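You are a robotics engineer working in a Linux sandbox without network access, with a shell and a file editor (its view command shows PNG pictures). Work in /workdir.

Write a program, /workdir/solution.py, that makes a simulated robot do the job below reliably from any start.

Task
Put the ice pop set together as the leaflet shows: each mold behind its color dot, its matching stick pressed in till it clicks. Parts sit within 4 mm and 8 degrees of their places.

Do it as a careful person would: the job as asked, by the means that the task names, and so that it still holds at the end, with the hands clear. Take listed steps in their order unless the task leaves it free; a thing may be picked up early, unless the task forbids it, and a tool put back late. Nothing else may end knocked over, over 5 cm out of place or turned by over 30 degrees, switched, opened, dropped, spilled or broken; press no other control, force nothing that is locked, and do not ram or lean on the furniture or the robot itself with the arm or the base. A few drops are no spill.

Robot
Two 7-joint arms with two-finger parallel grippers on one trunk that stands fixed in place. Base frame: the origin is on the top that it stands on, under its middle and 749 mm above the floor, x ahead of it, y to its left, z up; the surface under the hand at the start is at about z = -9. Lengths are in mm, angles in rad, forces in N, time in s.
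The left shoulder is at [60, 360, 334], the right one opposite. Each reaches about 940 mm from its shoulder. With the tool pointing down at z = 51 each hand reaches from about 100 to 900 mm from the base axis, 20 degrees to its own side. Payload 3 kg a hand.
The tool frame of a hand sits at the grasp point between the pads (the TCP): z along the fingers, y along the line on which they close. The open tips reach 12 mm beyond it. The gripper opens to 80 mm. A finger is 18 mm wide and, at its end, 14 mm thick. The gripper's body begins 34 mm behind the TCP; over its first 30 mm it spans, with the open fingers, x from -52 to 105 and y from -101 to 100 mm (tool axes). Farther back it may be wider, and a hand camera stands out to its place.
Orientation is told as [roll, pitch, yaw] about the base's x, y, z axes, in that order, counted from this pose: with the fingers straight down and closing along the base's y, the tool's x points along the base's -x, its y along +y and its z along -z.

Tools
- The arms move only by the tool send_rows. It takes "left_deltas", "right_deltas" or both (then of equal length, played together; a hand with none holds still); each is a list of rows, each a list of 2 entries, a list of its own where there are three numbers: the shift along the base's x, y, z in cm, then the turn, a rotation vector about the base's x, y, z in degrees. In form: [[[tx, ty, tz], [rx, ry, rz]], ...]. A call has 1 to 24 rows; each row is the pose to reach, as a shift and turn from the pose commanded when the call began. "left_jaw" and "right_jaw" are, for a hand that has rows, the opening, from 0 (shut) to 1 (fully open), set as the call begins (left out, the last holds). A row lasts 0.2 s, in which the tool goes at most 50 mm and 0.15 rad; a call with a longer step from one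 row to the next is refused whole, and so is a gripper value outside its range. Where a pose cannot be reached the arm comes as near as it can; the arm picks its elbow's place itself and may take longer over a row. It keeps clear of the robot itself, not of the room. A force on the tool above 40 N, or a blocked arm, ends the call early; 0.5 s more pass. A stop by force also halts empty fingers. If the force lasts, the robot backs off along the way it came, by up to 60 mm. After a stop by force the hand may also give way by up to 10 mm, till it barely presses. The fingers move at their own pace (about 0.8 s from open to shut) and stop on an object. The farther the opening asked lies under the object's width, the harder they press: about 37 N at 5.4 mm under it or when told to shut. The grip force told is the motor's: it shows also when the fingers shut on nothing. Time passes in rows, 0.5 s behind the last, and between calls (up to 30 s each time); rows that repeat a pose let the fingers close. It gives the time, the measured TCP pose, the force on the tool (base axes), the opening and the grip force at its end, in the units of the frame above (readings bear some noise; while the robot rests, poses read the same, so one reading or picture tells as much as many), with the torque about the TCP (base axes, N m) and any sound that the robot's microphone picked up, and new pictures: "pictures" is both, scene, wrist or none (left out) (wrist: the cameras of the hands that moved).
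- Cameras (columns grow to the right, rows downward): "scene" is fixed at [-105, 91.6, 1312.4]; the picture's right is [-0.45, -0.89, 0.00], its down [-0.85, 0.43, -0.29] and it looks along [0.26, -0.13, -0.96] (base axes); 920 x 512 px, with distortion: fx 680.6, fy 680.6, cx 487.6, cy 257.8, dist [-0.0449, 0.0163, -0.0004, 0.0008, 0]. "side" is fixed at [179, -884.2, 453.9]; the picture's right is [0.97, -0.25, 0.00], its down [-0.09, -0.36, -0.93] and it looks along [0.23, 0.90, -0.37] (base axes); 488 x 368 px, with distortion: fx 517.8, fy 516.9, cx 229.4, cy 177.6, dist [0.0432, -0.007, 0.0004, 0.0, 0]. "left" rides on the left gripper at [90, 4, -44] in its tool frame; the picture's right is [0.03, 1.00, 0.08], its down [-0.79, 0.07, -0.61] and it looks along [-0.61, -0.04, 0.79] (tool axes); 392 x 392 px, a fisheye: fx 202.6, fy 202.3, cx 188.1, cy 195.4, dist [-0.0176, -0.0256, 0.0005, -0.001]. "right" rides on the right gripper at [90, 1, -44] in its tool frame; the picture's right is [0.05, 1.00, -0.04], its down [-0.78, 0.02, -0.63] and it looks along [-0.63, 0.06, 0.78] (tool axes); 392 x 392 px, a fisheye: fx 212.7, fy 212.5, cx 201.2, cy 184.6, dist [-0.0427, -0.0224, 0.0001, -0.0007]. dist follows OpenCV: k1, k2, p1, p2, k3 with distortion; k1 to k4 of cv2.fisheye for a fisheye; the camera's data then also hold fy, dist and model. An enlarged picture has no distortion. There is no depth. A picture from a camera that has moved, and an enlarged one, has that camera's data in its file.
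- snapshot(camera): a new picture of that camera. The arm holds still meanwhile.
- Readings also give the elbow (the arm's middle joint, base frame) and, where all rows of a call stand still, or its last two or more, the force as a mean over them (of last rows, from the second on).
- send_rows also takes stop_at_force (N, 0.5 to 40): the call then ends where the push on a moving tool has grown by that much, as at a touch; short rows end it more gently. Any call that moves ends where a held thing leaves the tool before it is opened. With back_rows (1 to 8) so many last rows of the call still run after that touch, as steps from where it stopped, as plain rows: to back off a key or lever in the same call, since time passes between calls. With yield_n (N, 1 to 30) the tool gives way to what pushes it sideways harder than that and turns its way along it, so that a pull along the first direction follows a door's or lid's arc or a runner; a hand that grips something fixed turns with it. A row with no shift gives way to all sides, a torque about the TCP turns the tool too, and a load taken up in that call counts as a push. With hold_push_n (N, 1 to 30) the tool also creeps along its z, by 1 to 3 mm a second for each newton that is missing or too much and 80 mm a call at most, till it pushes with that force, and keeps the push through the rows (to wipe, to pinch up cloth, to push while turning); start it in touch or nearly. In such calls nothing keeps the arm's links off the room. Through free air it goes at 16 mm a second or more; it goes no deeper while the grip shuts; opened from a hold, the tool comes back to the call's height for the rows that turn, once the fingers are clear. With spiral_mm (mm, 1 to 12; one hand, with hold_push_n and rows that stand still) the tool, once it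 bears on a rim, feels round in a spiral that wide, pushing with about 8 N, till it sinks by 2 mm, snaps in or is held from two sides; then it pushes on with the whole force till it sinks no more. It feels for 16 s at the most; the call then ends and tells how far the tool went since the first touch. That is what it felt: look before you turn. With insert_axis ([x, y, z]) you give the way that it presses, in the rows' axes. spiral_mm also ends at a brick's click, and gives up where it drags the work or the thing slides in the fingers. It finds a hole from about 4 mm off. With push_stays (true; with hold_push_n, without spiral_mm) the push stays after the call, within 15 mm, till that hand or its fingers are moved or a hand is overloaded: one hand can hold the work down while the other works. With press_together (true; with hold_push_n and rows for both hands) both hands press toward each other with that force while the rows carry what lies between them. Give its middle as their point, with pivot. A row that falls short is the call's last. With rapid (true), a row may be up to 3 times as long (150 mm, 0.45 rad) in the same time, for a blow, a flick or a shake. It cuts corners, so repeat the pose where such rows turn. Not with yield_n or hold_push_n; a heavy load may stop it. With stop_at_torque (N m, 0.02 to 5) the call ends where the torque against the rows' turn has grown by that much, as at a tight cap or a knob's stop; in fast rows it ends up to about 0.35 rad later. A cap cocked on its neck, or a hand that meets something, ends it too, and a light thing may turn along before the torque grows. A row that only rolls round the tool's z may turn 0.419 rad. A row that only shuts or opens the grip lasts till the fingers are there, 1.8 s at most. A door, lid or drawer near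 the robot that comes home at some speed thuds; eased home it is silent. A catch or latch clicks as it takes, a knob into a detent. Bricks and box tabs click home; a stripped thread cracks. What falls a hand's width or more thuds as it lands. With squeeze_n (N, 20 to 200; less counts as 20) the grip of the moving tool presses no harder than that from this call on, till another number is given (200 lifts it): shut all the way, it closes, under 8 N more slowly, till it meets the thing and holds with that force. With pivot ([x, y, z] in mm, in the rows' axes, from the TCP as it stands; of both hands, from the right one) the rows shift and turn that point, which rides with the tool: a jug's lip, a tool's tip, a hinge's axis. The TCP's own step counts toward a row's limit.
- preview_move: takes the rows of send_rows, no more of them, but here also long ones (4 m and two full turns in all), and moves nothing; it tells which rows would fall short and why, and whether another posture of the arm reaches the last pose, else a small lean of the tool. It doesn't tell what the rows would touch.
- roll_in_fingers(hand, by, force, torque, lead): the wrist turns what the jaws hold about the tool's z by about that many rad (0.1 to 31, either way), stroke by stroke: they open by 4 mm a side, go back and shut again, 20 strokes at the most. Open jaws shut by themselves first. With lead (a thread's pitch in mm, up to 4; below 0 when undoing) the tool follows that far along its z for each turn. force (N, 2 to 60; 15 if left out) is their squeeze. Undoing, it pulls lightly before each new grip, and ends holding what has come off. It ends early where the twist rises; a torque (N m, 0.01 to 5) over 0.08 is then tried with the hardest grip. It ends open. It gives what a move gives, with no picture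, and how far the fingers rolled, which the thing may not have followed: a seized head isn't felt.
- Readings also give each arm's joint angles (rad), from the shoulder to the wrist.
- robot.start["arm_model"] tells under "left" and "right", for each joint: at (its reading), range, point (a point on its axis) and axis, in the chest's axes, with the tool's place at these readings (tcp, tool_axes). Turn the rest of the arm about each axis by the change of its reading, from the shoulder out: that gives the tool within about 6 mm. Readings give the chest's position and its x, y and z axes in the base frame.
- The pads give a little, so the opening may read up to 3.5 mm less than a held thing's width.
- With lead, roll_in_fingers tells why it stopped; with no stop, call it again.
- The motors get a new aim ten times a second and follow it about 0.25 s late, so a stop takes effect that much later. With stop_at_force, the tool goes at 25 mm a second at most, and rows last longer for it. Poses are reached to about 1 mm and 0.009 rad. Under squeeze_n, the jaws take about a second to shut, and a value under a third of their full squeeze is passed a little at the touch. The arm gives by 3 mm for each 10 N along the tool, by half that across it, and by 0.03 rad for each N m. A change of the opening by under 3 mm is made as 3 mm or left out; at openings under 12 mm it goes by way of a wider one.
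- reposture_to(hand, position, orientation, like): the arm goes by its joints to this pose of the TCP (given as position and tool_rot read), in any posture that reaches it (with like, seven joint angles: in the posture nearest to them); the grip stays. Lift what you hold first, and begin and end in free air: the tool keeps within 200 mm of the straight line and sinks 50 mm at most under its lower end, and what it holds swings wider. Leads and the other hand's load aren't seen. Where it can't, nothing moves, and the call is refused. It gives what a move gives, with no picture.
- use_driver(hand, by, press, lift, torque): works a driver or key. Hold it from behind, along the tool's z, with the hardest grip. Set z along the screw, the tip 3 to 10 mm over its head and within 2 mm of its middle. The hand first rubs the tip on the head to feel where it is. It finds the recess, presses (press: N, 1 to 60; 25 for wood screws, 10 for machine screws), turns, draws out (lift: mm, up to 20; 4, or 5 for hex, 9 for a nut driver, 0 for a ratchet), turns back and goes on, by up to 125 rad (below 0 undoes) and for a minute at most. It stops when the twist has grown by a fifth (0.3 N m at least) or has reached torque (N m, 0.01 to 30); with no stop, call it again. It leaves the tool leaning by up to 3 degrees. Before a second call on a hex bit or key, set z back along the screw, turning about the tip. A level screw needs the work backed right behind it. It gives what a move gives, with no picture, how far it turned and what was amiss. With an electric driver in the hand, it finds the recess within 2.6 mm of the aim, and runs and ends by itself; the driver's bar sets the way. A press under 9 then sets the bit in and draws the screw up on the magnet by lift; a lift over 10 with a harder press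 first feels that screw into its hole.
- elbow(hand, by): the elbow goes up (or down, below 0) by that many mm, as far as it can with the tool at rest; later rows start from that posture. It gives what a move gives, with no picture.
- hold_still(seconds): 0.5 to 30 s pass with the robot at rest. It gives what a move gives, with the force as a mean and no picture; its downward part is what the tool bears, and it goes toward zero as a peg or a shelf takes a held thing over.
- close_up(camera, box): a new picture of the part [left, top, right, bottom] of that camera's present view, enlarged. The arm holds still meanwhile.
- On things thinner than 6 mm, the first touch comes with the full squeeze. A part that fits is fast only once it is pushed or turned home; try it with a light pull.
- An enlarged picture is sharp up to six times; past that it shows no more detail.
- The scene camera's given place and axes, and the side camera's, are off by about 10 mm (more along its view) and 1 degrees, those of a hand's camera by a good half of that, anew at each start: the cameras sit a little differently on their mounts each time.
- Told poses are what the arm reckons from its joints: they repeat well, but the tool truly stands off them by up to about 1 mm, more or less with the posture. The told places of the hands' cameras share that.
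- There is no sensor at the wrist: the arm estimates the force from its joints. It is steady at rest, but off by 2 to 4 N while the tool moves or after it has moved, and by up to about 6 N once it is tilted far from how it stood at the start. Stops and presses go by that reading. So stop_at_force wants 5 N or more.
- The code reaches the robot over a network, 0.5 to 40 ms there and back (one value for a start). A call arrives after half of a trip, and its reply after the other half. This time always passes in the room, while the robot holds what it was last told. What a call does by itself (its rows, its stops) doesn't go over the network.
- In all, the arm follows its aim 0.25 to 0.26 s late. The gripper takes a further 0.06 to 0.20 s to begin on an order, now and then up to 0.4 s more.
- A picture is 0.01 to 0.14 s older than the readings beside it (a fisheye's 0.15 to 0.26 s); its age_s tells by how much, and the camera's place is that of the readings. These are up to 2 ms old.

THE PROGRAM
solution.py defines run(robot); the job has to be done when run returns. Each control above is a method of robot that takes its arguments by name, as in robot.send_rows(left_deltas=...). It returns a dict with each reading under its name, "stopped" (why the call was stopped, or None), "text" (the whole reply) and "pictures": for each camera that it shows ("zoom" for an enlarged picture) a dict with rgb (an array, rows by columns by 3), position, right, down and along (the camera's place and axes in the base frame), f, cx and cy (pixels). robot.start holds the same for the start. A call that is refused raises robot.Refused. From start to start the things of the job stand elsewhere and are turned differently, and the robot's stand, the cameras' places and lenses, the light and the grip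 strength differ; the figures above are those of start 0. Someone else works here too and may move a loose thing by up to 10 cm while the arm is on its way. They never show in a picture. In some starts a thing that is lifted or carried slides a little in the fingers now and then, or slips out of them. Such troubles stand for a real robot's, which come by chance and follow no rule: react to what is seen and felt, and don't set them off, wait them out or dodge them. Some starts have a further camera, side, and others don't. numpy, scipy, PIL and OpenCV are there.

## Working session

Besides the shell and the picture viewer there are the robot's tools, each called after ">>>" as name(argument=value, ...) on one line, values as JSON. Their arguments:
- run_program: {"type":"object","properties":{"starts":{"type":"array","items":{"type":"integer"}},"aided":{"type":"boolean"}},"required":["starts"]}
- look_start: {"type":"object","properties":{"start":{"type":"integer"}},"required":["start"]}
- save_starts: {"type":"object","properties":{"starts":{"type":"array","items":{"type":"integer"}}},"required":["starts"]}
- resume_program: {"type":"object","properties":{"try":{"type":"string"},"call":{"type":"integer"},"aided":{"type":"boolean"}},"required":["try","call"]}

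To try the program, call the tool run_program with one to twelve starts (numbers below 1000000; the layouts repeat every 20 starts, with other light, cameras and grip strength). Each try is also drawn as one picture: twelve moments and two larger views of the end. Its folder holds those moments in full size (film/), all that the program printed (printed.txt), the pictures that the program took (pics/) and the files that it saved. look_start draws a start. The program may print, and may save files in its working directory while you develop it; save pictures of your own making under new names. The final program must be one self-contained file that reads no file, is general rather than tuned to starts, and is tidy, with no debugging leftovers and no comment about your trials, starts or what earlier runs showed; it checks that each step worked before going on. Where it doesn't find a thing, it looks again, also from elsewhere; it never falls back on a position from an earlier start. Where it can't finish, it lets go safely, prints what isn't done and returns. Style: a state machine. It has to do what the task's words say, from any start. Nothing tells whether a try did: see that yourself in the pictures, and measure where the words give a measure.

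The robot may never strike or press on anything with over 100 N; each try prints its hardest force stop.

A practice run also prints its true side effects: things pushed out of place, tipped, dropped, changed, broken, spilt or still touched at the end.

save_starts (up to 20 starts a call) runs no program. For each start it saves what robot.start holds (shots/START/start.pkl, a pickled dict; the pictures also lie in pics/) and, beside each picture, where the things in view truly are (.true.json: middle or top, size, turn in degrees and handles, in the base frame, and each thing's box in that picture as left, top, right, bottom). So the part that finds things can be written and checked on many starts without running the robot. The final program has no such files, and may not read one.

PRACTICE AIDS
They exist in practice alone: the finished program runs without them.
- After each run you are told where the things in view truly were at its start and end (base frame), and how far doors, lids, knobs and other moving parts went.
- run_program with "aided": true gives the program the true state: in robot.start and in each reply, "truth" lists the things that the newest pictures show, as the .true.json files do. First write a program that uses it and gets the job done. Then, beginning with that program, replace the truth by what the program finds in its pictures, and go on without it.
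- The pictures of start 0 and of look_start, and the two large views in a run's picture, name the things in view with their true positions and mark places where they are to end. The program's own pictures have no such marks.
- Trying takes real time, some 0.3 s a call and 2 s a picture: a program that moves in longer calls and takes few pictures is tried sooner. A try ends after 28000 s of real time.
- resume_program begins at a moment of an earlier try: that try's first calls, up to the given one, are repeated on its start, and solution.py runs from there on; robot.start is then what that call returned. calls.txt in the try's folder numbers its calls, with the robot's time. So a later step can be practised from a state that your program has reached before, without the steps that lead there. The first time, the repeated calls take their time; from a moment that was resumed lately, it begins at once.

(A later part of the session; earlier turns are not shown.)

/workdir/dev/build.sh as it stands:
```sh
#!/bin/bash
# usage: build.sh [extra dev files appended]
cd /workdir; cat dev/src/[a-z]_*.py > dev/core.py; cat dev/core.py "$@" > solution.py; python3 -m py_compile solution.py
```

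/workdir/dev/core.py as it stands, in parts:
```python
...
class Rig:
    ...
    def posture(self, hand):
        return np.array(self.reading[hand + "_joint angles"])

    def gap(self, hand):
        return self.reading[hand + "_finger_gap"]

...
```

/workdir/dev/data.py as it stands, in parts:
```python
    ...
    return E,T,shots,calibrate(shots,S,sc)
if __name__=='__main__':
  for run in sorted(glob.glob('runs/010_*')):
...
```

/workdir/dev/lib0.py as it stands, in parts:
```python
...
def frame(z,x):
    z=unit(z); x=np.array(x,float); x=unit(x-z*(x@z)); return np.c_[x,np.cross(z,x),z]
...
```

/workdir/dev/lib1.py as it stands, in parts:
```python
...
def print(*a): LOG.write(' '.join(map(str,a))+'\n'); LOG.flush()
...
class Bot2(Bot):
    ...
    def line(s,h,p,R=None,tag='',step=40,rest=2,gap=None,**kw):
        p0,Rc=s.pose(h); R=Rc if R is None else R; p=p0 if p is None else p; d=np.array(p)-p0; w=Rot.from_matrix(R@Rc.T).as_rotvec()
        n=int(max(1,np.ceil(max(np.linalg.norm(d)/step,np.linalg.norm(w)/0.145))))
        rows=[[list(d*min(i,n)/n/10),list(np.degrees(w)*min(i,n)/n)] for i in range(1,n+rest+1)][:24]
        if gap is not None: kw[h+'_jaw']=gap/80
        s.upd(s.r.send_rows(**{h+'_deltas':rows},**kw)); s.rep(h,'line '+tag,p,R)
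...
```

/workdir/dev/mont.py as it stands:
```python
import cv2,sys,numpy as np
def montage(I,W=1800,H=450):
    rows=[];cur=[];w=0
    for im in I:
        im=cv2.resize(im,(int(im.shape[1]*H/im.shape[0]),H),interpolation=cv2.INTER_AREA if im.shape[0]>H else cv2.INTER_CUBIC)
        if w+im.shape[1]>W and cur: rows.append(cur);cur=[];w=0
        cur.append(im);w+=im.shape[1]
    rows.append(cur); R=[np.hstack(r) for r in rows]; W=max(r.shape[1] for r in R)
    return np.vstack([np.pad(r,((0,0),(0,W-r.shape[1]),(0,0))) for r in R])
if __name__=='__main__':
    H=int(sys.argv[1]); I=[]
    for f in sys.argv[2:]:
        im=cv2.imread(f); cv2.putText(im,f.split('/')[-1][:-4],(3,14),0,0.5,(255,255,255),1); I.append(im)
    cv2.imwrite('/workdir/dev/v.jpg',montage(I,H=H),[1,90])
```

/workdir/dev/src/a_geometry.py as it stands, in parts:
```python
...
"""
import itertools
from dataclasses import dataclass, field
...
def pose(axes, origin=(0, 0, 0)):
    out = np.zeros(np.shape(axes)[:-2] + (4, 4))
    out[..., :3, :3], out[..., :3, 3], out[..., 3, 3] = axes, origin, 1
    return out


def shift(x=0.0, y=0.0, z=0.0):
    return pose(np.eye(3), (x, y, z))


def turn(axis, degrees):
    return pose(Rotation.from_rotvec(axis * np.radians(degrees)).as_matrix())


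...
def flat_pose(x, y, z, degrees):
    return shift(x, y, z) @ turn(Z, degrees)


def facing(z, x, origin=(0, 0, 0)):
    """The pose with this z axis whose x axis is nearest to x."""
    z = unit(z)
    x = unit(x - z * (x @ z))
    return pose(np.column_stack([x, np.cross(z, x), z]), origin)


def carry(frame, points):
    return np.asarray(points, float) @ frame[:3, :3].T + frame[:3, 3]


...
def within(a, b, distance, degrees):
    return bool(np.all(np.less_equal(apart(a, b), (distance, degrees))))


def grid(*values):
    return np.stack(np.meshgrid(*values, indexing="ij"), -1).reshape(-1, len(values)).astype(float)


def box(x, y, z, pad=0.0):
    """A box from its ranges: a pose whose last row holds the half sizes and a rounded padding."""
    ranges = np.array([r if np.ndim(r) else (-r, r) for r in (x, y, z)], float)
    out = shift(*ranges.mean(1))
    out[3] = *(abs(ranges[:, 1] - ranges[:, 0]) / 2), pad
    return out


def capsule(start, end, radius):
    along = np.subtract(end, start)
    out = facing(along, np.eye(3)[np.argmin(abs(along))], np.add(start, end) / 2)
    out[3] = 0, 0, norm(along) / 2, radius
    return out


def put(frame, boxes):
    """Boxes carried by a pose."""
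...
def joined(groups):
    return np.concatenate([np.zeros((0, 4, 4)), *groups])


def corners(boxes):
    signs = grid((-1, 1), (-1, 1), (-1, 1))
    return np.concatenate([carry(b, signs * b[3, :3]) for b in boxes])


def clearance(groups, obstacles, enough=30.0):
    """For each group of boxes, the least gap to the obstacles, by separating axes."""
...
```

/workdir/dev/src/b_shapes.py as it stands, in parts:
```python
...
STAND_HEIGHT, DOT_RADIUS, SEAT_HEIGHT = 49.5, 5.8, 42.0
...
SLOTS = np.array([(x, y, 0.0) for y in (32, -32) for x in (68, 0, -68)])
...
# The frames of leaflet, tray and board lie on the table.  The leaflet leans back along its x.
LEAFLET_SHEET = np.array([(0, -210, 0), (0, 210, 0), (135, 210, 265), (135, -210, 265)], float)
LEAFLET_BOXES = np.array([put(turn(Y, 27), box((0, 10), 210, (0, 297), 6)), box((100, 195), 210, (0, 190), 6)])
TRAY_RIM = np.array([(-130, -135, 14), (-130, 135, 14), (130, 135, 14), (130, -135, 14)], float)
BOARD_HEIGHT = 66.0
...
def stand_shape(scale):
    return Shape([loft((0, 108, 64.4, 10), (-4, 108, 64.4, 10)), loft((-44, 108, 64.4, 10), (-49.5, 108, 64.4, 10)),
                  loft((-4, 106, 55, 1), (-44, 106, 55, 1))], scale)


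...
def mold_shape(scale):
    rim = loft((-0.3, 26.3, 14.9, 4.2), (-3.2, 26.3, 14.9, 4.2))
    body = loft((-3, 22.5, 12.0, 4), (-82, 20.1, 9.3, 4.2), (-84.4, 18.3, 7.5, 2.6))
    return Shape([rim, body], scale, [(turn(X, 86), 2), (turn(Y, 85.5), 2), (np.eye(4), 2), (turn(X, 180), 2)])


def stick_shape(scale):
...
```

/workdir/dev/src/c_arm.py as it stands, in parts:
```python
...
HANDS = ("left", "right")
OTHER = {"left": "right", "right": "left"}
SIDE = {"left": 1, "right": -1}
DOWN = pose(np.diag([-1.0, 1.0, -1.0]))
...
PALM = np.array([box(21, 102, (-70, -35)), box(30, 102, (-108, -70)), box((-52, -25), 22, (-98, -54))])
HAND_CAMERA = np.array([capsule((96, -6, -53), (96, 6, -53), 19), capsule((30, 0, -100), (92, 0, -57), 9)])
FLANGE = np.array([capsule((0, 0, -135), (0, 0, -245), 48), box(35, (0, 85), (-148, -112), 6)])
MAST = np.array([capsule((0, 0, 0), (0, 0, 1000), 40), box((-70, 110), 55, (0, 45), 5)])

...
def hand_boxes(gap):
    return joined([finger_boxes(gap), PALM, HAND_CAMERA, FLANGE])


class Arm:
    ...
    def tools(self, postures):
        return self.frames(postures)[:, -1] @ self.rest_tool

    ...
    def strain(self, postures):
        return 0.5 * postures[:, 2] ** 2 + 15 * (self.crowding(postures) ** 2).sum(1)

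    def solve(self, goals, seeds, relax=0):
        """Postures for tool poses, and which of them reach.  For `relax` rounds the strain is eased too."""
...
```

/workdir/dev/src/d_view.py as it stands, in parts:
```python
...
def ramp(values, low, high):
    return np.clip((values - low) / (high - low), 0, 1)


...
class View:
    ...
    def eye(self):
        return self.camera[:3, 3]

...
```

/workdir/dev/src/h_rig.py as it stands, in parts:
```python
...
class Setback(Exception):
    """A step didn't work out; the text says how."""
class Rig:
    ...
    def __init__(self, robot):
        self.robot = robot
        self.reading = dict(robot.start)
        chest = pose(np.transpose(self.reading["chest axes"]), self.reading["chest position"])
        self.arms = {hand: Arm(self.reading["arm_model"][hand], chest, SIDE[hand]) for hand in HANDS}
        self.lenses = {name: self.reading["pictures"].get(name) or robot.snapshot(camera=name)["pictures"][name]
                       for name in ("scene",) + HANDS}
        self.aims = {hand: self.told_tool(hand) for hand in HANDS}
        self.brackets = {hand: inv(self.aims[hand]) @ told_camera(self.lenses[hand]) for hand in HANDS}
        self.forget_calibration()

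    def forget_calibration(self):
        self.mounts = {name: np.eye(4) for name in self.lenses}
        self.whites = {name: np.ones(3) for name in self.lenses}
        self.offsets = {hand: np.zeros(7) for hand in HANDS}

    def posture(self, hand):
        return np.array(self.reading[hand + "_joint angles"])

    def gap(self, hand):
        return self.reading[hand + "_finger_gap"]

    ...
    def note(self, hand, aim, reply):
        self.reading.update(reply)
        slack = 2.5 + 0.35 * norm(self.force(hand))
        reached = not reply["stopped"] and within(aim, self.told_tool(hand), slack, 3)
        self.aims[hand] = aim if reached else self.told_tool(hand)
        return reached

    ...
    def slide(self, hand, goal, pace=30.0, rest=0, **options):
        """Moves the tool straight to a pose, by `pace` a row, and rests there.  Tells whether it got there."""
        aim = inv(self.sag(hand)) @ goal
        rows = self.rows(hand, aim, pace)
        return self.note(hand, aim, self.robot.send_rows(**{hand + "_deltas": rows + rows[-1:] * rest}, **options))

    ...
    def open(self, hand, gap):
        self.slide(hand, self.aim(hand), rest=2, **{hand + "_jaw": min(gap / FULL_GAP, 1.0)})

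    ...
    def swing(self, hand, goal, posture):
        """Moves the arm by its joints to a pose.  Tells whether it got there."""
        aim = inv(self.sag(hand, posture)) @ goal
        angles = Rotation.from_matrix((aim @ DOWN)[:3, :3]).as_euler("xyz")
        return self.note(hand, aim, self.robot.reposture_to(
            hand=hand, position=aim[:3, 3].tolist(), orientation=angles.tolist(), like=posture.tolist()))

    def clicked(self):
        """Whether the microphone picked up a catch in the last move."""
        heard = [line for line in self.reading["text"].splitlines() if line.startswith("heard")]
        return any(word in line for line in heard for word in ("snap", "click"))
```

View /workdir/dev/v.jpg

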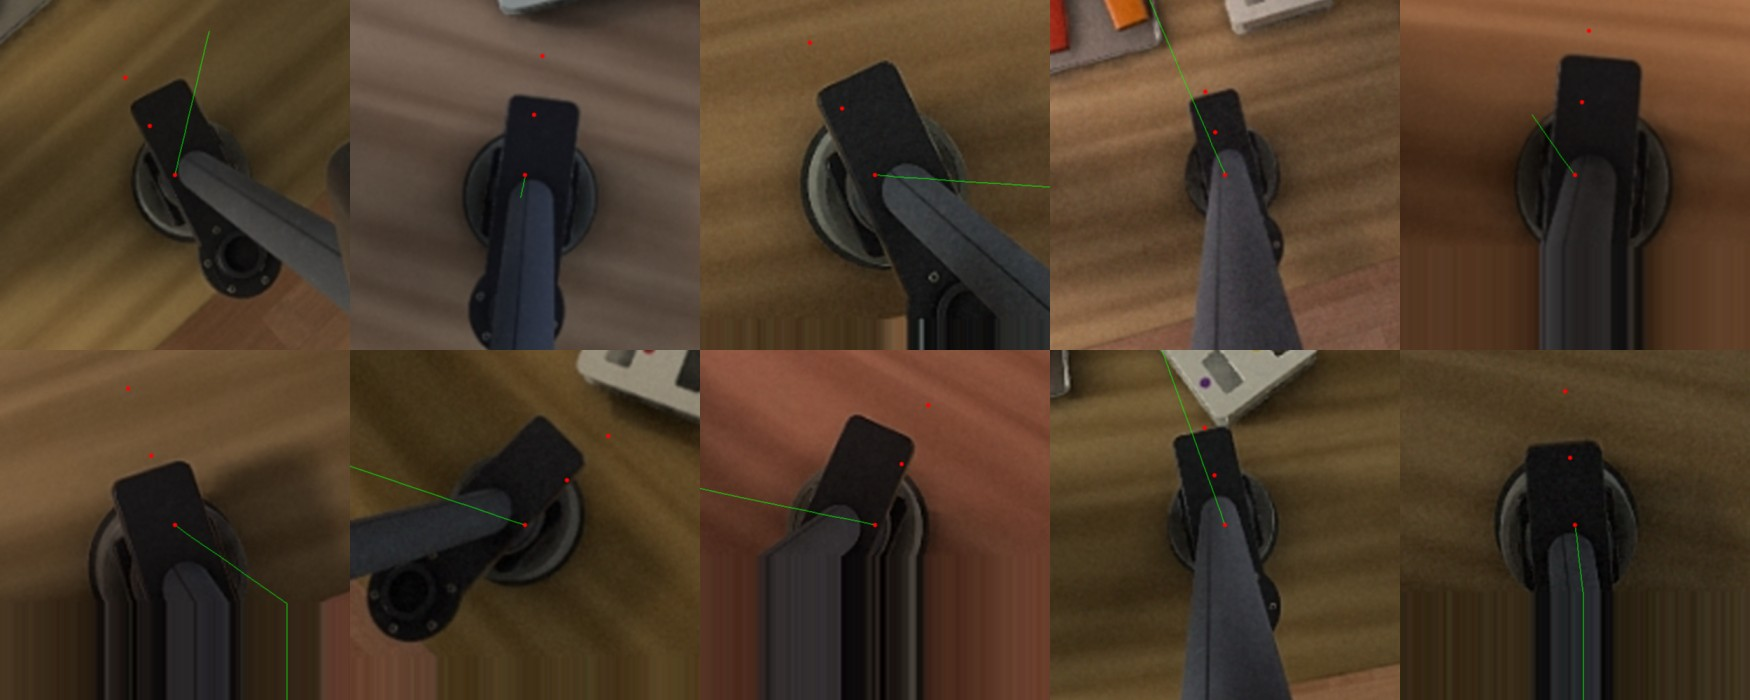

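```bash
cd /workdir && python3 - <<'E'
def sub(f,a,b):
    s=open(f).read(); assert a in s,(f,a); open(f,'w').write(s.replace(a,b))
sub('dev/src/c_arm.py','MAST = np.array([capsule((0, 0, 0), (0, 0, 1000), 40), box((-70, 110), 55, (0, 45), 5)])','MAST = np.array([capsule((-12, 0, 0), (-12, 0, 1000), 24), box((-140, 80), 30, (0, 60), 3), box(55, 55, (0, 50))])')
sub('dev/src/b_shapes.py','(135, 210, 265), (135, -210, 265)','(152, 210, 265), (152, -210, 265)')
sub('dev/src/b_shapes.py','put(turn(Y, 27), box((0, 10), 210, (0, 297), 6)), box((100, 195), 210, (0, 190), 6)','put(turn(Y, 30), box((0, 10), 210, (0, 305), 3)), box((110, 195), 210, (0, 190), 3)')
sub('dev/src/b_shapes.py','[(turn(X, 86), 2), (turn(Y, 85.5), 2), (np.eye(4), 2), (turn(X, 180), 2)]','[(turn(X, 86), 3), (turn(Y, 85.5), 3), (np.eye(4), 3), (turn(X, 180), 3)]')
E
cat > dev/src/g_table.py <<'E'
# ---------------------------------------------------------------- what is known of the table

@dataclass(eq=False)
class Grasp:
    """The tool's pose in a part's frame.  A top grasp is one with which the part can be set in."""
    tool: np.ndarray
    width: float
    opening: float
    cost: float
    top: bool = False


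def list_grasps(top, sides, scale):
    """`top` is (height, width); each of the sides is (closing axis, height, width, cost)."""
    height, width = np.multiply(top, scale)
    grasps = [Grasp(facing(-Z, way * X, height * Z), width, width + spare, cost, True)
              for way in (1, -1) for spare, cost in ((16, 0.0), (8, 0.6))]
    for closing, height, width, cost in sides:
        for degrees, way in itertools.product(range(0, 360, 15), (1, -1)):
            along = carry(turn(closing, degrees), Z)
            for back, spare in itertools.product((1, 4, 7, 10), (13, 7)):
                tool = facing(along, way * np.cross(closing, along), height * scale * Z - back * along)
                if back < 8 or width > 20:
                    grasps.append(Grasp(tool, width * scale, width * scale + spare, cost + (back / 8) ** 3 + 8 / spare))
    return grasps


def mold_grasps(scale):
    sides = [(X, -54, 42.4, 0.0), (X, -44, 43.0, 0.3), (X, -66, 41.7, 0.5), (X, -26, 44.1, 0.8),
             (Y, -54, 21.1, 0.0), (Y, -44, 21.8, 0.3), (Y, -70, 20.0, 0.5)]
    return list_grasps((-5, 29.5), sides, scale)


def stick_grasps(scale):
    sides = [(X, -24, 12.4, 0.0), (X, -36, 12.4, 0.5), (X, 22, 21.8, 0.3),
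             (Y, -24, 2.8, 0.2), (Y, -36, 2.8, 0.7), (Y, 22, 12.2, 0.3)]
    return list_grasps((19, 12.2), sides, scale)


@dataclass(eq=False)
class Part:
    color: str
    kind: str
    slot: int
    shape: Shape
    grasps: list
    pose: np.ndarray = None
    last_seen: np.ndarray = None
    home: np.ndarray = None
    placed: bool = False
    clicked: bool = False
    setbacks: int = 0

    def __str__(self):
        return f"{self.color} {self.kind}"

    @property
    def step(self):
        """The leaflet's order: molds before sticks, the back row before the front row."""
        return self.kind == "stick", self.slot // 3

    @property
    def middle(self):
        return carry(self.pose, self.shape.middle)


class Table:
    """The poses of the things as last seen.  A part that is held or lost has none."""

    def __init__(self, stand, scale, colors):
        self.stand, self.scale = stand, scale
        self.level = stand[2, 3] - STAND_HEIGHT * scale
        self.stand_shape = stand_shape(scale)
        self.leaflet = self.tray = joined([])
        kinds = [("mold", mold_shape(scale), mold_grasps(scale)), ("stick", stick_shape(scale), stick_grasps(scale))]
        self.parts = [Part(color, kind, slot, shape, grasps)
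                      for kind, shape, grasps in kinds for slot, color in enumerate(colors)]

    def twin(self, part):
        return next(other for other in self.parts if other.slot == part.slot and other is not part)

    def seat(self, part, like=np.eye(4)):
        """Where the part belongs: of its two ways round, the one nearer to `like`."""
        seat = self.stand @ shift(*(SLOTS[part.slot] + SEAT_HEIGHT * Z) * self.scale)
        return seat if seat[:3, 0] @ like[:3, 0] > 0 else seat @ turn(Z, 180)

    def note(self, part, place):
        part.pose = place
        part.last_seen = part.middle
        standing = place[2, 2] > 0.98 and abs(place[2, 3] - self.level - part.shape.rests[0][2, 3]) < 8
        if part.kind == "stick" and standing:
            part.home = place[:2, 3]

    def note_tray(self, frame, scale):
        x, y, z = TRAY_RIM[2] * scale
        walls = [box(way * np.array([x - 8, x]), y, (0, z)) for way in (1, -1)]
        walls += [box(x, way * np.array([y - 8, y]), (0, z)) for way in (1, -1)]
        self.tray = put(frame, np.array([*walls, box(x, y, (0, 3))]))

    def board(self):
        """The sticks' board, as a box round the places where they stood."""
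        homes = [part.home for part in self.parts if part.home is not None]
        if not homes:
            return joined([])
        middle, size, degrees = cv2.minAreaRect(np.float32(homes))
        x, y = np.array(size) / 2 + 42 * self.scale
        return put(flat_pose(*middle, self.level, degrees), box(x, y, (0, BOARD_HEIGHT * self.scale)))[None]

    def part_boxes(self, but=()):
        return joined(put(part.pose, part.shape.boxes)
                      for part in self.parts if part.pose is not None and part not in but)

    def stand_box(self):
        return put(self.stand, box(108 * self.scale, 64.4 * self.scale, (-STAND_HEIGHT * self.scale, 0)))[None]

    def screens(self, but=()):
        """What may hide a part."""
        return joined([self.part_boxes(but), self.stand_box(), self.board(), self.leaflet])

    def obstacles(self, but=()):
        return joined([self.screens(but), self.tray, [box(1500, 1500, (self.level - 100, self.level))]])


E
cat > dev/src/i_plan.py <<'E'
# ---------------------------------------------------------------- planning and making moves

MARGIN = 15.0
LIFT = 110.0


@dataclass
class Hold:
    """A part in a hand; `held` is its pose in the tool's frame."""
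    hand: str
    part: Part
    grasp: Grasp
    held: np.ndarray

    @property
    def boxes(self):
        return put(self.held, self.part.shape.boxes)


def backed(tool, distances):
    return np.array([tool @ shift(z=-distance) for distance in distances])


def raised(tool, heights):
    return np.array([shift(z=height) @ tool for height in heights])


def tightness(room):
    return np.where(room > 0.5, 6 / (1 + abs(room)), np.inf)


def takeovers(part, tool, gap):
    """The top grasps that leave room for another hand which holds the part like this."""
    giver = put(tool, hand_boxes(gap))[None]
    return [grasp for grasp in part.grasps if grasp.top and not grasp.cost
            and clearance(giver, put(grasp.tool, hand_boxes(grasp.opening)))[0] > 5]


class Mover:
    """Finds postures and ways that keep clear of the things and of the robot, and moves the arms along them."""

    def __init__(self, rig, obstacles):
        self.rig, self.obstacles = rig, obstacles
        self.hold = None
        self.random = np.random.default_rng(0)

    def riding(self, hand):
        load = [self.hold.boxes] if self.hold and self.hold.hand == hand else []
        return joined([hand_boxes(self.rig.gap(hand)), *load])

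    def bulk(self, hand):
        return self.rig.arms[hand].bulk(self.rig.posture(hand)[None], self.riding(hand))[0]

    def fixtures(self, but=()):
        return joined([self.obstacles(but), self.rig.fixtures, *(arm.column for arm in self.rig.arms.values())])

    def room(self, hand, postures, riding, obstacles):
        arm = self.rig.arms[hand]
        bulk = arm.bulk(postures, riding)
        others = joined([obstacles, self.rig.fixtures, self.rig.arms[OTHER[hand]].column])
        return np.minimum(clearance(bulk, others), clearance(bulk[:, 5:], arm.column))

    def follow(self, hand, strokes):
        """For each row of tool poses, the best postures that lead through it, and their cost (infinite if none)."""
        arm, strokes = self.rig.arms[hand], np.array(strokes)
        seeds = np.array([arm.seeds(stroke[0]) for stroke in strokes])
        goals = np.repeat(strokes, seeds.shape[1], axis=0)
        postures, chain, costs = seeds.reshape(-1, 7), [], 0.0
        for step in range(strokes.shape[1]):
            postures, reached = arm.solve(goals[:, step], postures, 0 if step else 30)
            room = self.room(hand, postures, joined([]), self.obstacles(()))
            costs = np.maximum(costs, np.where(reached, arm.strain(postures) + tightness(room), np.inf))
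            chain.append(postures)
        costs = costs + 0.03 * abs(chain[0] - self.rig.posture(hand)).sum(1)
        best = np.arange(len(strokes)) * seeds.shape[1] + costs.reshape(len(strokes), -1).argmin(1)
        return np.stack(chain, 1)[best], costs[best]

    def route(self, hand, goal):
        """Postures that lead to the goal's in free air: the shortest way through a random road map."""
        arm, riding = self.rig.arms[hand], self.riding(hand)
        obstacles = joined([self.obstacles(()), self.bulk(OTHER[hand])])
        nodes = np.array([self.rig.posture(hand), goal])
        needed = np.minimum(self.room(hand, nodes, riding, obstacles) - 1, MARGIN)

        def free(i, j):
            count = int(abs(nodes[i] - nodes[j]).max() / 0.05) + 3
            return self.room(hand, np.linspace(nodes[i], nodes[j], count), riding, obstacles).min() >= min(needed[[i, j]])

        for scatter in (0.0, 0.15, 0.3, 0.6):
            extra = nodes[0] + self.random.uniform(0, 1, (40, 1)) * (goal - nodes[0])
            extra = np.clip(extra + self.random.normal(0, scatter, extra.shape), arm.low + 0.15, arm.high - 0.15)
            nodes = np.concatenate([nodes, extra[self.room(hand, extra, riding, obstacles) > 25][:20 * bool(scatter)]])
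            needed = np.r_[needed[:2], np.full(len(nodes) - 2, MARGIN)]
            queue, visited = [(0.0, 0.0, [0])], set()
            while queue:
                _, length, way = heapq.heappop(queue)
                if way[-1] in visited or (len(way) > 1 and not free(*way[-2:])):
                    continue
                if way[-1] == 1:
                    return nodes[way]
                visited.add(way[-1])
                for node, leg in enumerate(norm(nodes - nodes[way[-1]], axis=1) + 0.3):
                    heapq.heappush(queue, (length + leg + norm(nodes[node] - goal), length + leg, way + [node]))
        raise Setback(f"the {hand} arm has no free way")

    def travel(self, hand, goal, posture):
        arm = self.rig.arms[hand]
        if within(goal, self.rig.tool(hand), 1.5, 1):
            return
        way = self.route(hand, posture)
        stops = [stop for start, end in zip(way, way[1:])
                 for stop in np.linspace(start, end, int(abs(end - start)[:6].max() / 1.1) + 2)[1:]]
        for tool, stop in zip([*arm.tools(np.array(stops))[:-1], goal], stops):
            try:
                self.rig.swing(hand, tool, stop)
            except self.rig.robot.Refused:
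                self.rig.slide(hand, tool, stop_at_force=12)
            if not within(tool, self.rig.tool(hand), 15, 8):
                raise Setback(f"the {hand} arm was held up on its way")

    def go(self, hand, goals):
        """Goes to the first of these tool poses that is free and within easy reach.  Tells whether there was one."""
        goals = np.array(goals)
        obstacles = joined([self.fixtures(), self.bulk(OTHER[hand])])
        postures, costs = self.follow(hand, goals[:, None])
        usable = (clearance(put(goals[:, None], self.riding(hand)), obstacles) > MARGIN) & (costs < 3)
        if usable.any():
            self.travel(hand, goals[usable][0], postures[usable][0, 0])
        return usable.any()

    def park(self, hand):
        spots = ((470, 600), (470, 520), (380, 520), (330, 440))
        if not self.go(hand, [flat_pose(x, SIDE[hand] * y, 350, SIDE[hand] * 30) @ DOWN for x, y in spots]):
            raise Setback(f"the {hand} arm has nowhere to wait")

    def plan_pick(self, part):
        """The best hand and grasp for a part where it lies, and the posture a lift's length before it."""
        fixtures, own = self.fixtures([part]), put(part.pose, part.shape.boxes)
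        options = []
        for grasp in part.grasps:
            tool = part.pose @ grasp.tool
            if tool[2, 2] < -0.65:
                sweep = joined([backed(tool, (0, 20, 45, 75, LIFT)), raised(tool, (25, 60, LIFT))])
                boxes = hand_boxes(grasp.opening)
                room = min(clearance(put(sweep[:, None], boxes), fixtures).min(),
                           clearance(put(tool, joined([PALM, HAND_CAMERA]))[None], own)[0] + 4 * grasp.top)
                cost = grasp.cost + 6 * (1 + tool[2, 2]) + tightness(room)
                if np.isfinite(cost):
                    detour = 0 if grasp.top else 2 if takeovers(part, grasp.tool, grasp.opening) else 8
                    options.append((cost + detour, grasp))
        options.sort(key=lambda option: option[0])
        best = (np.inf,)
        for first in range(0, len(options), 12):
            costs, grasps = zip(*options[first:first + 12])
            if costs[0] > best[0] - 1:
                break
            for hand in HANDS:
                postures, efforts = self.follow(hand, [backed(part.pose @ grasp.tool, (0, 55, LIFT)) for grasp in grasps])
                totals = costs + efforts + ramp(-SIDE[hand] * part.middle[1], -100, 200)
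                if totals.min() < best[0]:
                    best = totals.min(), hand, grasps[totals.argmin()], postures[totals.argmin(), -1]
        if not np.isfinite(best[0]):
            raise Setback("no hand can get at it")
        return best[1:]

    def plan_handover(self):
        """Where the hands can meet: the part's pose, the top grasp, and the postures of giver and waiting taker."""
        giver, taker, part = self.hold.hand, OTHER[self.hold.hand], self.hold.part
        giving = inv(self.hold.held)
        variants = grid((340, 410, 280), (0, 80, -80), (235, 300), (0, -30, -60, 25), (0, 25, -25), (0, 20, -20))
        oddness = abs(variants - variants[0]) @ (1 / 70, 1 / 80, 1 / 65, 1 / 30, 1 / 25, 1 / 20)
        fixtures = self.fixtures()
        for batch in np.array_split(variants[np.argsort(oddness)][:180], 15):
            options = []
            for grasp, (x, y, z, tip, yaw, roll) in itertools.product(takeovers(part, giving, self.rig.gap(giver)), batch):
                across = SIDE[giver] * (grasp.tool - giving)[:3, 2]
                up = 0.01 * grasp.tool[:3, 0] - (grasp.tool + giving)[:3, 2]
                level = inv(facing(up, np.cross(across, up), (grasp.tool + giving)[:3, 3] / 2))
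                options.append((flat_pose(x, y, z, yaw) @ turn(X, roll) @ turn(Y, tip) @ level, grasp))
            if not options:
                return None
            strokes = {giver: np.array([backed(place @ giving, (0, 80)) for place, _ in options]),
                       taker: np.array([backed(place @ grasp.tool, (0, 70)) for place, grasp in options])}
            postures, bulks, costs = {}, {}, 0.0
            for hand in HANDS:
                postures[hand], efforts = self.follow(hand, strokes[hand])
                room = clearance(put(strokes[hand][:, :, None], self.riding(hand)), fixtures).min(1)
                bulks[hand] = self.rig.arms[hand].bulk(postures[hand][:, 0], FLANGE)
                costs = costs + efforts + tightness(room - MARGIN)
            for k in np.argsort(costs):
                if costs[k] < 4 and clearance(bulks[giver][k][None], bulks[taker][k])[0] > MARGIN:
                    return *options[k], postures[giver][k, 0], postures[taker][k, 1]
        return None

    def plan_set_down(self, places, height, but=(), bias=0.0):
        """Of these poses of the held part, the best to lower it into from a height, and the posture up there."""
        hand = self.hold.hand
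        strokes = np.array([raised(place @ inv(self.hold.held), (0, height / 2, height)) for place in places])
        postures, costs = self.follow(hand, strokes)
        room = clearance(put(strokes[:, :, None], hand_boxes(self.hold.grasp.width + 8)), self.fixtures(but)).min(1)
        costs = costs + tightness(room) + bias
        if not np.isfinite(costs.min()):
            raise Setback(f"the {hand} hand has no room to set it down")
        return places[costs.argmin()], postures[costs.argmin(), -1]

    def free_places(self, level):
        """Poses on open parts of the table in which the held part can be laid down, the roomiest first."""
        shape, giving = self.hold.part.shape, inv(self.hold.held)
        rests = [rest @ turn(Z, way) for rest in shape.rests[self.hold.part.kind == "stick":] for way in (0, 180)]
        rest = min(rests, key=lambda rest: (rest @ giving)[2, 2])
        rest = shift(*-carry(rest, shape.middle) * (1, 1, 0)) @ rest
        spots = grid(range(200, 561, 30), SIDE[self.hold.hand] * np.arange(-120, 481, 30), [level])
        probe = np.array([box(40, 40, (30, 31)), box(95, 95, (80, 150))])
        fixtures = self.fixtures()
        openness = clearance(put(pose(np.tile(np.eye(3), (len(spots), 1, 1)), spots)[:, None], probe), fixtures)
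        places = np.array([flat_pose(*spot, yaw) @ rest
                           for spot in spots[np.argsort(-openness)[:40]] for yaw in range(0, 360, 30)])
        hands = joined(put(giving @ turn(Z, way), hand_boxes(self.hold.grasp.width + 14)) for way in (0, 180))
        tall = fixtures[[corners([one])[:, 2].max() > level + 6 for one in fixtures]]
        room = clearance(put(places[:, None], joined([hands, shape.boxes])), tall)
        order = np.argsort(-room, kind="stable")[:36]
        return places[order], 3 * tightness(room[order])


E
sed -i 's/^import itertools/import heapq\nimport itertools/' dev/src/a_geometry.py
python3 - <<'E'
def sub(f,a,b):
    s=open(f).read(); assert a in s,(f,a); open(f,'w').write(s.replace(a,b))
sub('/workdir/dev/src/h_rig.py','''        self.forget_calibration()

    def forget''','''        side = [picture["position"] for name, picture in self.reading["pictures"].items() if name == "side"]
        self.fixtures = joined([MAST, *([capsule(top, top - 900 * Z, 60)] for top in side)])
        self.clicks = 0
        self.forget_calibration()

    def forget''')
s=open('/workdir/dev/src/h_rig.py').read()
s=s[:s.index('\n    def clicked')]+'\n\n'
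s=s.replace('''        self.reading.update(reply)
''','''        self.reading.update(reply)
        heard = " ".join(line for line in reply["text"].splitlines() if line.startswith("heard"))
        self.clicks += "snap" in heard or "click" in heard
''')
open('/workdir/dev/src/h_rig.py','w').write(s)
E
dev/build.sh; python3 - <<'E'
import json,glob,pickle
for f in glob.glob('/workdir/shots/7/pics/*.true.json'):
    J=json.load(open(f)); print(f,type(J),[t['name'] for t in J])
print(J[0])
E
```

```text
Traceback (most recent call last):
  File "<stdin>", line 3, in <module>
TypeError: string indices must be integers, not 'str'
```

```bash
cd /workdir && python3 - <<'E'
import json,glob,pickle
for n in range(20):
    N={}
    for f in glob.glob(f'/workdir/shots/{n}/pics/*.true.json'):
        J=json.load(open(f))
        for t in J['things']: N[t['name']]=t
    print(n,len(N),end='; ')
print(J.keys(),list(N),N['mold tray'])
E
```

```text
0 16; 1 16; 2 16; 3 15; 4 16; 5 16; 6 16; 7 16; 8 16; 9 16; 10 16; 11 16; 12 15; 13 16; 14 16; 15 16; 16 16; 17 16; 18 16; 19 16; dict_keys(['time_s', 'things']) ['ice pop stand', 'red ice pop mold', 'orange ice pop mold', 'yellow ice pop mold', 'green ice pop mold', 'blue ice pop mold', 'purple ice pop mold', 'red ice pop stick', 'orange ice pop stick', 'yellow ice pop stick', 'green ice pop stick', 'blue ice pop stick', 'purple ice pop stick', 'leaflet', 'bamboo drying board', 'mold tray'] {'name': 'mold tray', 'centre': [326.0, 250.0, 4.0], 'size': [284.0, 273.0, 14.0], 'yaw': -88.0, 'tilt': 0, 'foot_top_z': [-3.0, 11.0], 'box': [104, -13, 352, 91]}
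```

```bash
cd /workdir && cat > dev/fake.py <<'E'
from data import *
import json
COL=['yellow','orange','red','purple','blue','green']
def truth(n):
    N={}
    for f in glob.glob(f'/workdir/shots/{n}/pics/*.true.json'):
        for t in json.load(open(f))['things']: N[t['name']]=t
    return N
class FR:
    class Refused(Exception): pass
    def __init__(s,n): s.start=pickle.load(open(f'/workdir/shots/{n}/start.pkl','rb'))
class FakeRig(Rig):
    n=0
    def told_tool(s,h): return s.arms[h].tools(s.posture(h)[None])[0]
    def swing(s,h,g,q): s.reading[h+'_joint angles']=q; s.n+=1
    def slide(s,h,g,**k):
        q,ok=s.arms[h].solve(g[None],s.posture(h)[None]); s.reading[h+'_joint angles']=q[0]
        if not ok[0]: print('SLIDE FAIL')
    def open(s,h,g): s.reading[h+'_finger_gap']=g
def world(n):
    T=truth(n); st=T['ice pop stand']; sc=st['size'][0]/216
    tb=Table(flat_pose(*st['centre'][:2],st['foot_top_z'][1],st['yaw']),sc,COL)
    l=T['leaflet']; tb.leaflet=put(flat_pose(*l['centre'][:2],tb.level,l['yaw']+90)@shift(-96),LEAFLET_BOXES)
    if 'mold tray' in T: t=T['mold tray']; tb.note_tray(flat_pose(*t['centre'][:2],tb.level,t['yaw']+90),t['size'][0]/270)
    for p in tb.parts:
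        t=T[f'{p.color} ice pop {p.kind}']; tb.note(p,flat_pose(*t['centre'],t['yaw'])@turn(X,t['tilt'])@shift(*-p.shape.middle))
    rig=FakeRig(FR(n)); return tb,rig,Mover(rig,tb.obstacles)
def do(tb,rig,mv,p):
    o=''
    for rep in range(3):
        h,g,q=mv.plan_pick(p); tool=p.pose@g.tool; mv.park(OTHER[h]); rig.open(h,g.opening)
        mv.travel(h,tool@shift(z=-LIFT),q); rig.slide(h,tool); rig.open(h,g.width)
        room=clearance(put(tool,hand_boxes(g.opening))[None],mv.fixtures([p]))[0]
        if not(g.top and h=='right' and room>8): o+='%s t%.0f z%.0f r%.0f sp%.0f'%(h[0],np.degrees(np.arccos(-tool[2,2])),g.tool[2,3]/tb.scale,room,g.opening-g.width)
        mv.hold=Hold(h,p,g,inv(g.tool)); p.pose=None; rig.slide(h,shift(z=LIFT)@tool)
        if not g.top:
            r=mv.plan_handover()
            if r is None:
                P,b=mv.free_places(tb.level); pl,q=mv.plan_set_down(P,LIFT,(),b); mv.travel(h,shift(z=LIFT)@pl@g.tool,q); mv.hold=None; tb.note(p,pl); o+=' RELAY%s '%pl[:2,3].round(); continue
            H,g2,qg,qt=r; k=OTHER[h]; mv.travel(h,H@g.tool,qg); rig.open(k,g2.opening); mv.travel(k,H@g2.tool@shift(z=-70),qt); rig.slide(k,H@g2.tool); rig.open(k,g2.width)
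            rig.open(h,g.opening); rig.slide(h,H@g.tool@shift(z=-80)); mv.hold=Hold(k,p,g2,inv(g2.tool)); mv.park(h); h,g=k,g2
        s=tb.seat(p); pl,q=mv.plan_set_down([s,s@turn(Z,180)],140); mv.travel(h,shift(z=140)@pl@g.tool,q)
        room=clearance(put(pl@g.tool,hand_boxes(g.width+8))[None],mv.fixtures([p]))[0]
        if room<8: o+=' in%.0f'%room
        mv.hold=None; p.pose=pl; return o
    return o+' FAILED'
if __name__=='__main__':
  for n in eval(sys.argv[1]):
    tb,rig,mv=world(n); t0=time.time(); out=[]
    for h in HANDS: mv.park(h)
    for p in tb.parts:
        try: out.append(p.color[0]+':'+do(tb,rig,mv,p))
        except Setback as e: out.append(f'{p} !! {e}'); mv.hold=None; p.pose=tb.seat(p)
    print(n,' | '.join(o for o in out if len(o)>2),'swings',rig.n,round(time.time()-t0),'s',flush=True)
E
python3 dev/fake.py "range(20)"
```

```text
0 y:r t4 z-54 r4 sp13 | o:l t4 z-26 r1 sp7 RELAY[530. 522.] l t4 z-54 r7 sp13 | r:r t19 z-27 r4 sp13 | p:r t4 z-54 r3 sp13 | b:r t4 z-54 r4 sp13 | g:r t4 z-26 r1 sp13 RELAY[ 218. -480.] r t34 z-56 r3 sp13 swings 85 18 s
SLIDE FAIL
SLIDE FAIL
1 y:l t4 z-26 r1 sp13 RELAY[571. 480.] l t4 z-54 r6 sp13 | o:r t4 z-54 r4 sp13 | r:r t4 z-54 r4 sp13 RELAY[ 581. -396.] r t4 z-54 r6 sp13 | p:l t4 z-44 r5 sp7 | b:l t11 z-41 r1 sp7 RELAY[596. 471.] l t4 z-54 r6 sp13 | g:r t4 z-44 r5 sp13 | y:l t0 z19 r13 sp16 in8 | o:l t0 z19 r13 sp16 in8 | r:l t0 z19 r5 sp16 in8 | p:l t0 z19 r13 sp16 in8 | b:l t0 z19 r13 sp16 in8 | g:l t0 z19 r13 sp16 in8 swings 74 18 s
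2 y:l t4 z-44 r4 sp13 | o:l t4 z-54 r3 sp7 | r:r t4 z-54 r4 sp13 | p:r t4 z-54 r4 sp7 | b:l t4 z-54 r4 sp13 | g:l t4 z-54 r4 sp13 | y:l t0 z19 r12 sp16 in7 | o:l t0 z19 r12 sp16 in7 | r:l t0 z19 r12 sp16 in7 | p:l t0 z19 r12 sp16 in7 | b:l t0 z19 r12 sp16 in7 | g:l t0 z19 r12 sp16 in7 swings 72 14 s
3 y:l t11 z-25 r3 sp13 RELAY[552. 517.] l t4 z-54 r7 sp13 | o:r t4 z-54 r8 sp13 | r:r t4 z-54 r8 sp13 | p:r t4 z-54 r8 sp13 | b:l t4 z-54 r8 sp13 | green mold !! the right hand has no room to set it down | yellow stick !! the left hand has no room to set it down | o:r t45 z23 r14 sp13 RELAY[267. 120.] r t6 z-23 r10 sp13 | r:l t0 z19 r12 sp16 | purple stick !! the right hand has no room to set it down | blue stick !! the left hand has no room to set it down | g:l t0 z19 r14 sp16 swings 78 19 s
4 y:l t4 z-66 r4 sp13 | o:l t4 z-44 r5 sp7 | r:r t4 z-44 r2 sp7 | p:r t11 z-65 r3 sp7 | b:l t4 z-54 r5 sp13 | g:r t4 z-54 r5 sp13 | y:l t0 z19 r12 sp16 | o:l t0 z19 r12 sp16 | r:l t0 z19 r12 sp16 | b:l t0 z19 r14 sp16 swings 70 14 s
5 y:l t4 z-44 r4 sp13 | o:l t4 z-44 r1 sp7 | r:r t4 z-54 r6 sp13 | p:l t19 z-27 r3 sp7 | b:r t4 z-26 r1 sp13 RELAY[ 560. -429.] r t4 z-54 r6 sp13 | g:l t4 z-26 r1 sp13 RELAY[521. 480.] l t4 z-54 r6 sp13 | y: in7 | o: in7 | r: in7 | p: in7 | b: in7 | g:l t0 z19 r11 sp16 in7 swings 70 17 s
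6 y:l t4 z-44 r3 sp7 | o:r t4 z-54 r5 sp13 | r:r t4 z-54 r5 sp13 | p:r t4 z-54 r3 sp13 | b:l t4 z-54 r5 sp13 | g:l t4 z-54 r5 sp13 | y:l t0 z19 r12 sp16 | o:l t0 z19 r12 sp16 | g:l t0 z19 r13 sp16 swings 74 14 s
7 y:r t4 z-54 r4 sp13 | o:r t4 z-44 r1 sp13 | r:r t4 z-54 r4 sp13 | p:r t11 z-25 r5 sp13 RELAY[ 596. -351.] r t4 z-54 r7 sp13 | b:r t4 z-26 r1 sp13 RELAY[ 539. -294.] r t4 z-54 r7 sp13 | g:l t19 z-56 r5 sp13 | r:l t0 z19 r13 sp16 | b:l t0 z19 r13 sp16 | g:l t0 z19 r13 sp16 swings 94 19 s
8 y:l t11 z-65 r3 sp7 | o:l t4 z-54 r2 sp7 | r:r t4 z-54 r5 sp13 | p:r t4 z-54 r3 sp7 | b:l t4 z-54 r5 sp13 | g:r t4 z-44 r1 sp13 | y:l t0 z19 r12 sp16 | r:l t0 z19 r12 sp16 | p:l t0 z19 r13 sp16 | b:l t0 z19 r14 sp16 | g:l t0 z19 r14 sp16 swings 68 14 s
9 y:l t4 z-44 r1 sp13 | o:r t4 z-54 r4 sp7 | r:r t4 z-54 r4 sp13 | purple mold !! the left hand has no room to set it down | b:r t4 z-54 r3 sp7 | g:r t4 z-44 r1 sp13 | y:l t0 z19 r12 sp16 | orange stick !! the left hand has no room to set it down | r:l t0 z19 r13 sp16 | purple stick !! the left hand has no room to set it down | b:l t0 z19 r12 sp16 | green stick !! the left hand has no room to set it down swings 79 18 s
10 y:l t19 z-27 r3 sp7 | o:l t4 z-54 r5 sp7 | r:r t4 z-54 r2 sp7 | p:r t4 z-54 r5 sp13 | b:l t4 z-54 r6 sp13 | g:l t4 z-54 r6 sp13 | y:l t0 z19 r11 sp16 | r:l t0 z19 r8 sp16 | p:l t0 z19 r15 sp16 | b:l t0 z19 r11 sp16 | g:l t0 z19 r15 sp16 swings 74 15 s
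11 y:l t4 z-44 r5 sp13 | o:l t4 z-54 r4 sp7 | r:r t4 z-54 r4 sp13 | p:r t4 z-54 r4 sp13 | b:l t19 z-56 r5 sp13 | g:r t19 z-27 r4 sp13 | y: in8 | o: in8 | r:l t0 z19 r13 sp16 in8 | p:l t0 z19 r13 sp16 in8 | b: in8 | g: in8 swings 77 14 s
12 y:l t4 z-44 r3 sp7 | o:l t11 z-65 r6 sp13 | r:r t4 z-54 r3 sp13 | p:r t4 z-54 r8 sp13 | b:l t19 z-55 r6 sp13 | g:r t4 z-54 r8 sp13 | p:l t0 z19 r15 sp16 | g:l t0 z19 r15 sp16 swings 74 14 s
13 y:l t4 z-44 r5 sp13 | o:l t4 z-54 r5 sp13 | r:r t4 z-54 r5 sp13 | p:r t4 z-54 r5 sp13 | b:l t4 z-54 r3 sp7 | g:r t19 z-68 r1 sp7 in7 | y:l t0 z19 r11 sp16 | red stick !! the right hand has no room to set it down | b:l t0 z19 r15 sp16 | green stick !! the right hand has no room to set it down swings 68 14 s
14 y:r t4 z-44 r4 sp13 | o:l t19 z-55 r2 sp13 | r:r t4 z-54 r4 sp13 | p:r t11 z-43 r4 sp7 RELAY[ 560. -490.] r t4 z-54 r6 sp13 | b:r t4 z-54 r4 sp7 | g:l t4 z-44 r1 sp13 | y: in7 | o: in7 | r: in7 | p:l t0 z19 r13 sp16 in7 | b: in7 | g:l t0 z19 r13 sp16 in7 swings 81 16 s
15 yellow mold !! no hand can get at it | o:r t4 z-54 r4 sp13 | r:r t4 z-54 r4 sp13 | p:r t4 z-54 r4 sp13 | b:l t4 z-54 r4 sp13 | g:l t4 z-54 r4 sp13 | y:l t0 z19 r11 sp16 in7 | o:l t0 z19 r11 sp16 in7 | r:l t0 z19 r11 sp16 in7 | p: in7 | b:l t0 z19 r11 sp16 in7 | g:l t0 z19 r11 sp16 in7 swings 69 13 s
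16 y:l t4 z-44 r6 sp13 | o:l t4 z-66 r4 sp13 | r:r t4 z-54 r4 sp13 | p:r t4 z-54 r5 sp13 | b:l t4 z-54 r5 sp13 | g:r t4 z-54 r5 sp13 | y:l t0 z19 r13 sp16 in8 | o:l t0 z19 r13 sp16 in8 | r:l t0 z19 r13 sp16 in8 | purple stick !! the left hand has no room to set it down | b:l t0 z19 r13 sp16 in8 | g:l t0 z19 r8 sp16 in8 swings 64 13 s
17 y:r t4 z-54 r4 sp13 | o:r t4 z-54 r4 sp13 | r:r t4 z-54 r4 sp13 in8 | p:r t11 z-63 r1 sp13 | b:l t4 z-66 r2 sp7 | g:l t4 z-54 r4 sp13 swings 69 14 s
18 y:l t4 z-54 r5 sp13 | o:l t4 z-44 r1 sp13 | r:r t4 z-54 r5 sp13 | p:r t4 z-54 r3 sp7 | b:l t4 z-44 r1 sp13 | g:l t4 z-54 r3 sp7 | y:l t0 z19 r13 sp16 in8 | o: in8 | r: in8 | p:l t0 z19 r13 sp16 in8 | b: in8 | g:l t0 z19 r13 sp16 in8 swings 79 14 s
19 y:l t19 z-27 r6 sp13 | o:r t4 z-54 r6 sp13 | r:r t4 z-54 r6 sp13 | p:r t4 z-44 r5 sp13 | b:l t19 z-27 r4 sp13 | g:l t4 z-26 r10 sp13 | r:l t0 z19 r12 sp16 | b:l t0 z19 r15 sp16 | g:l t0 z19 r15 sp16 swings 79 14 s
```

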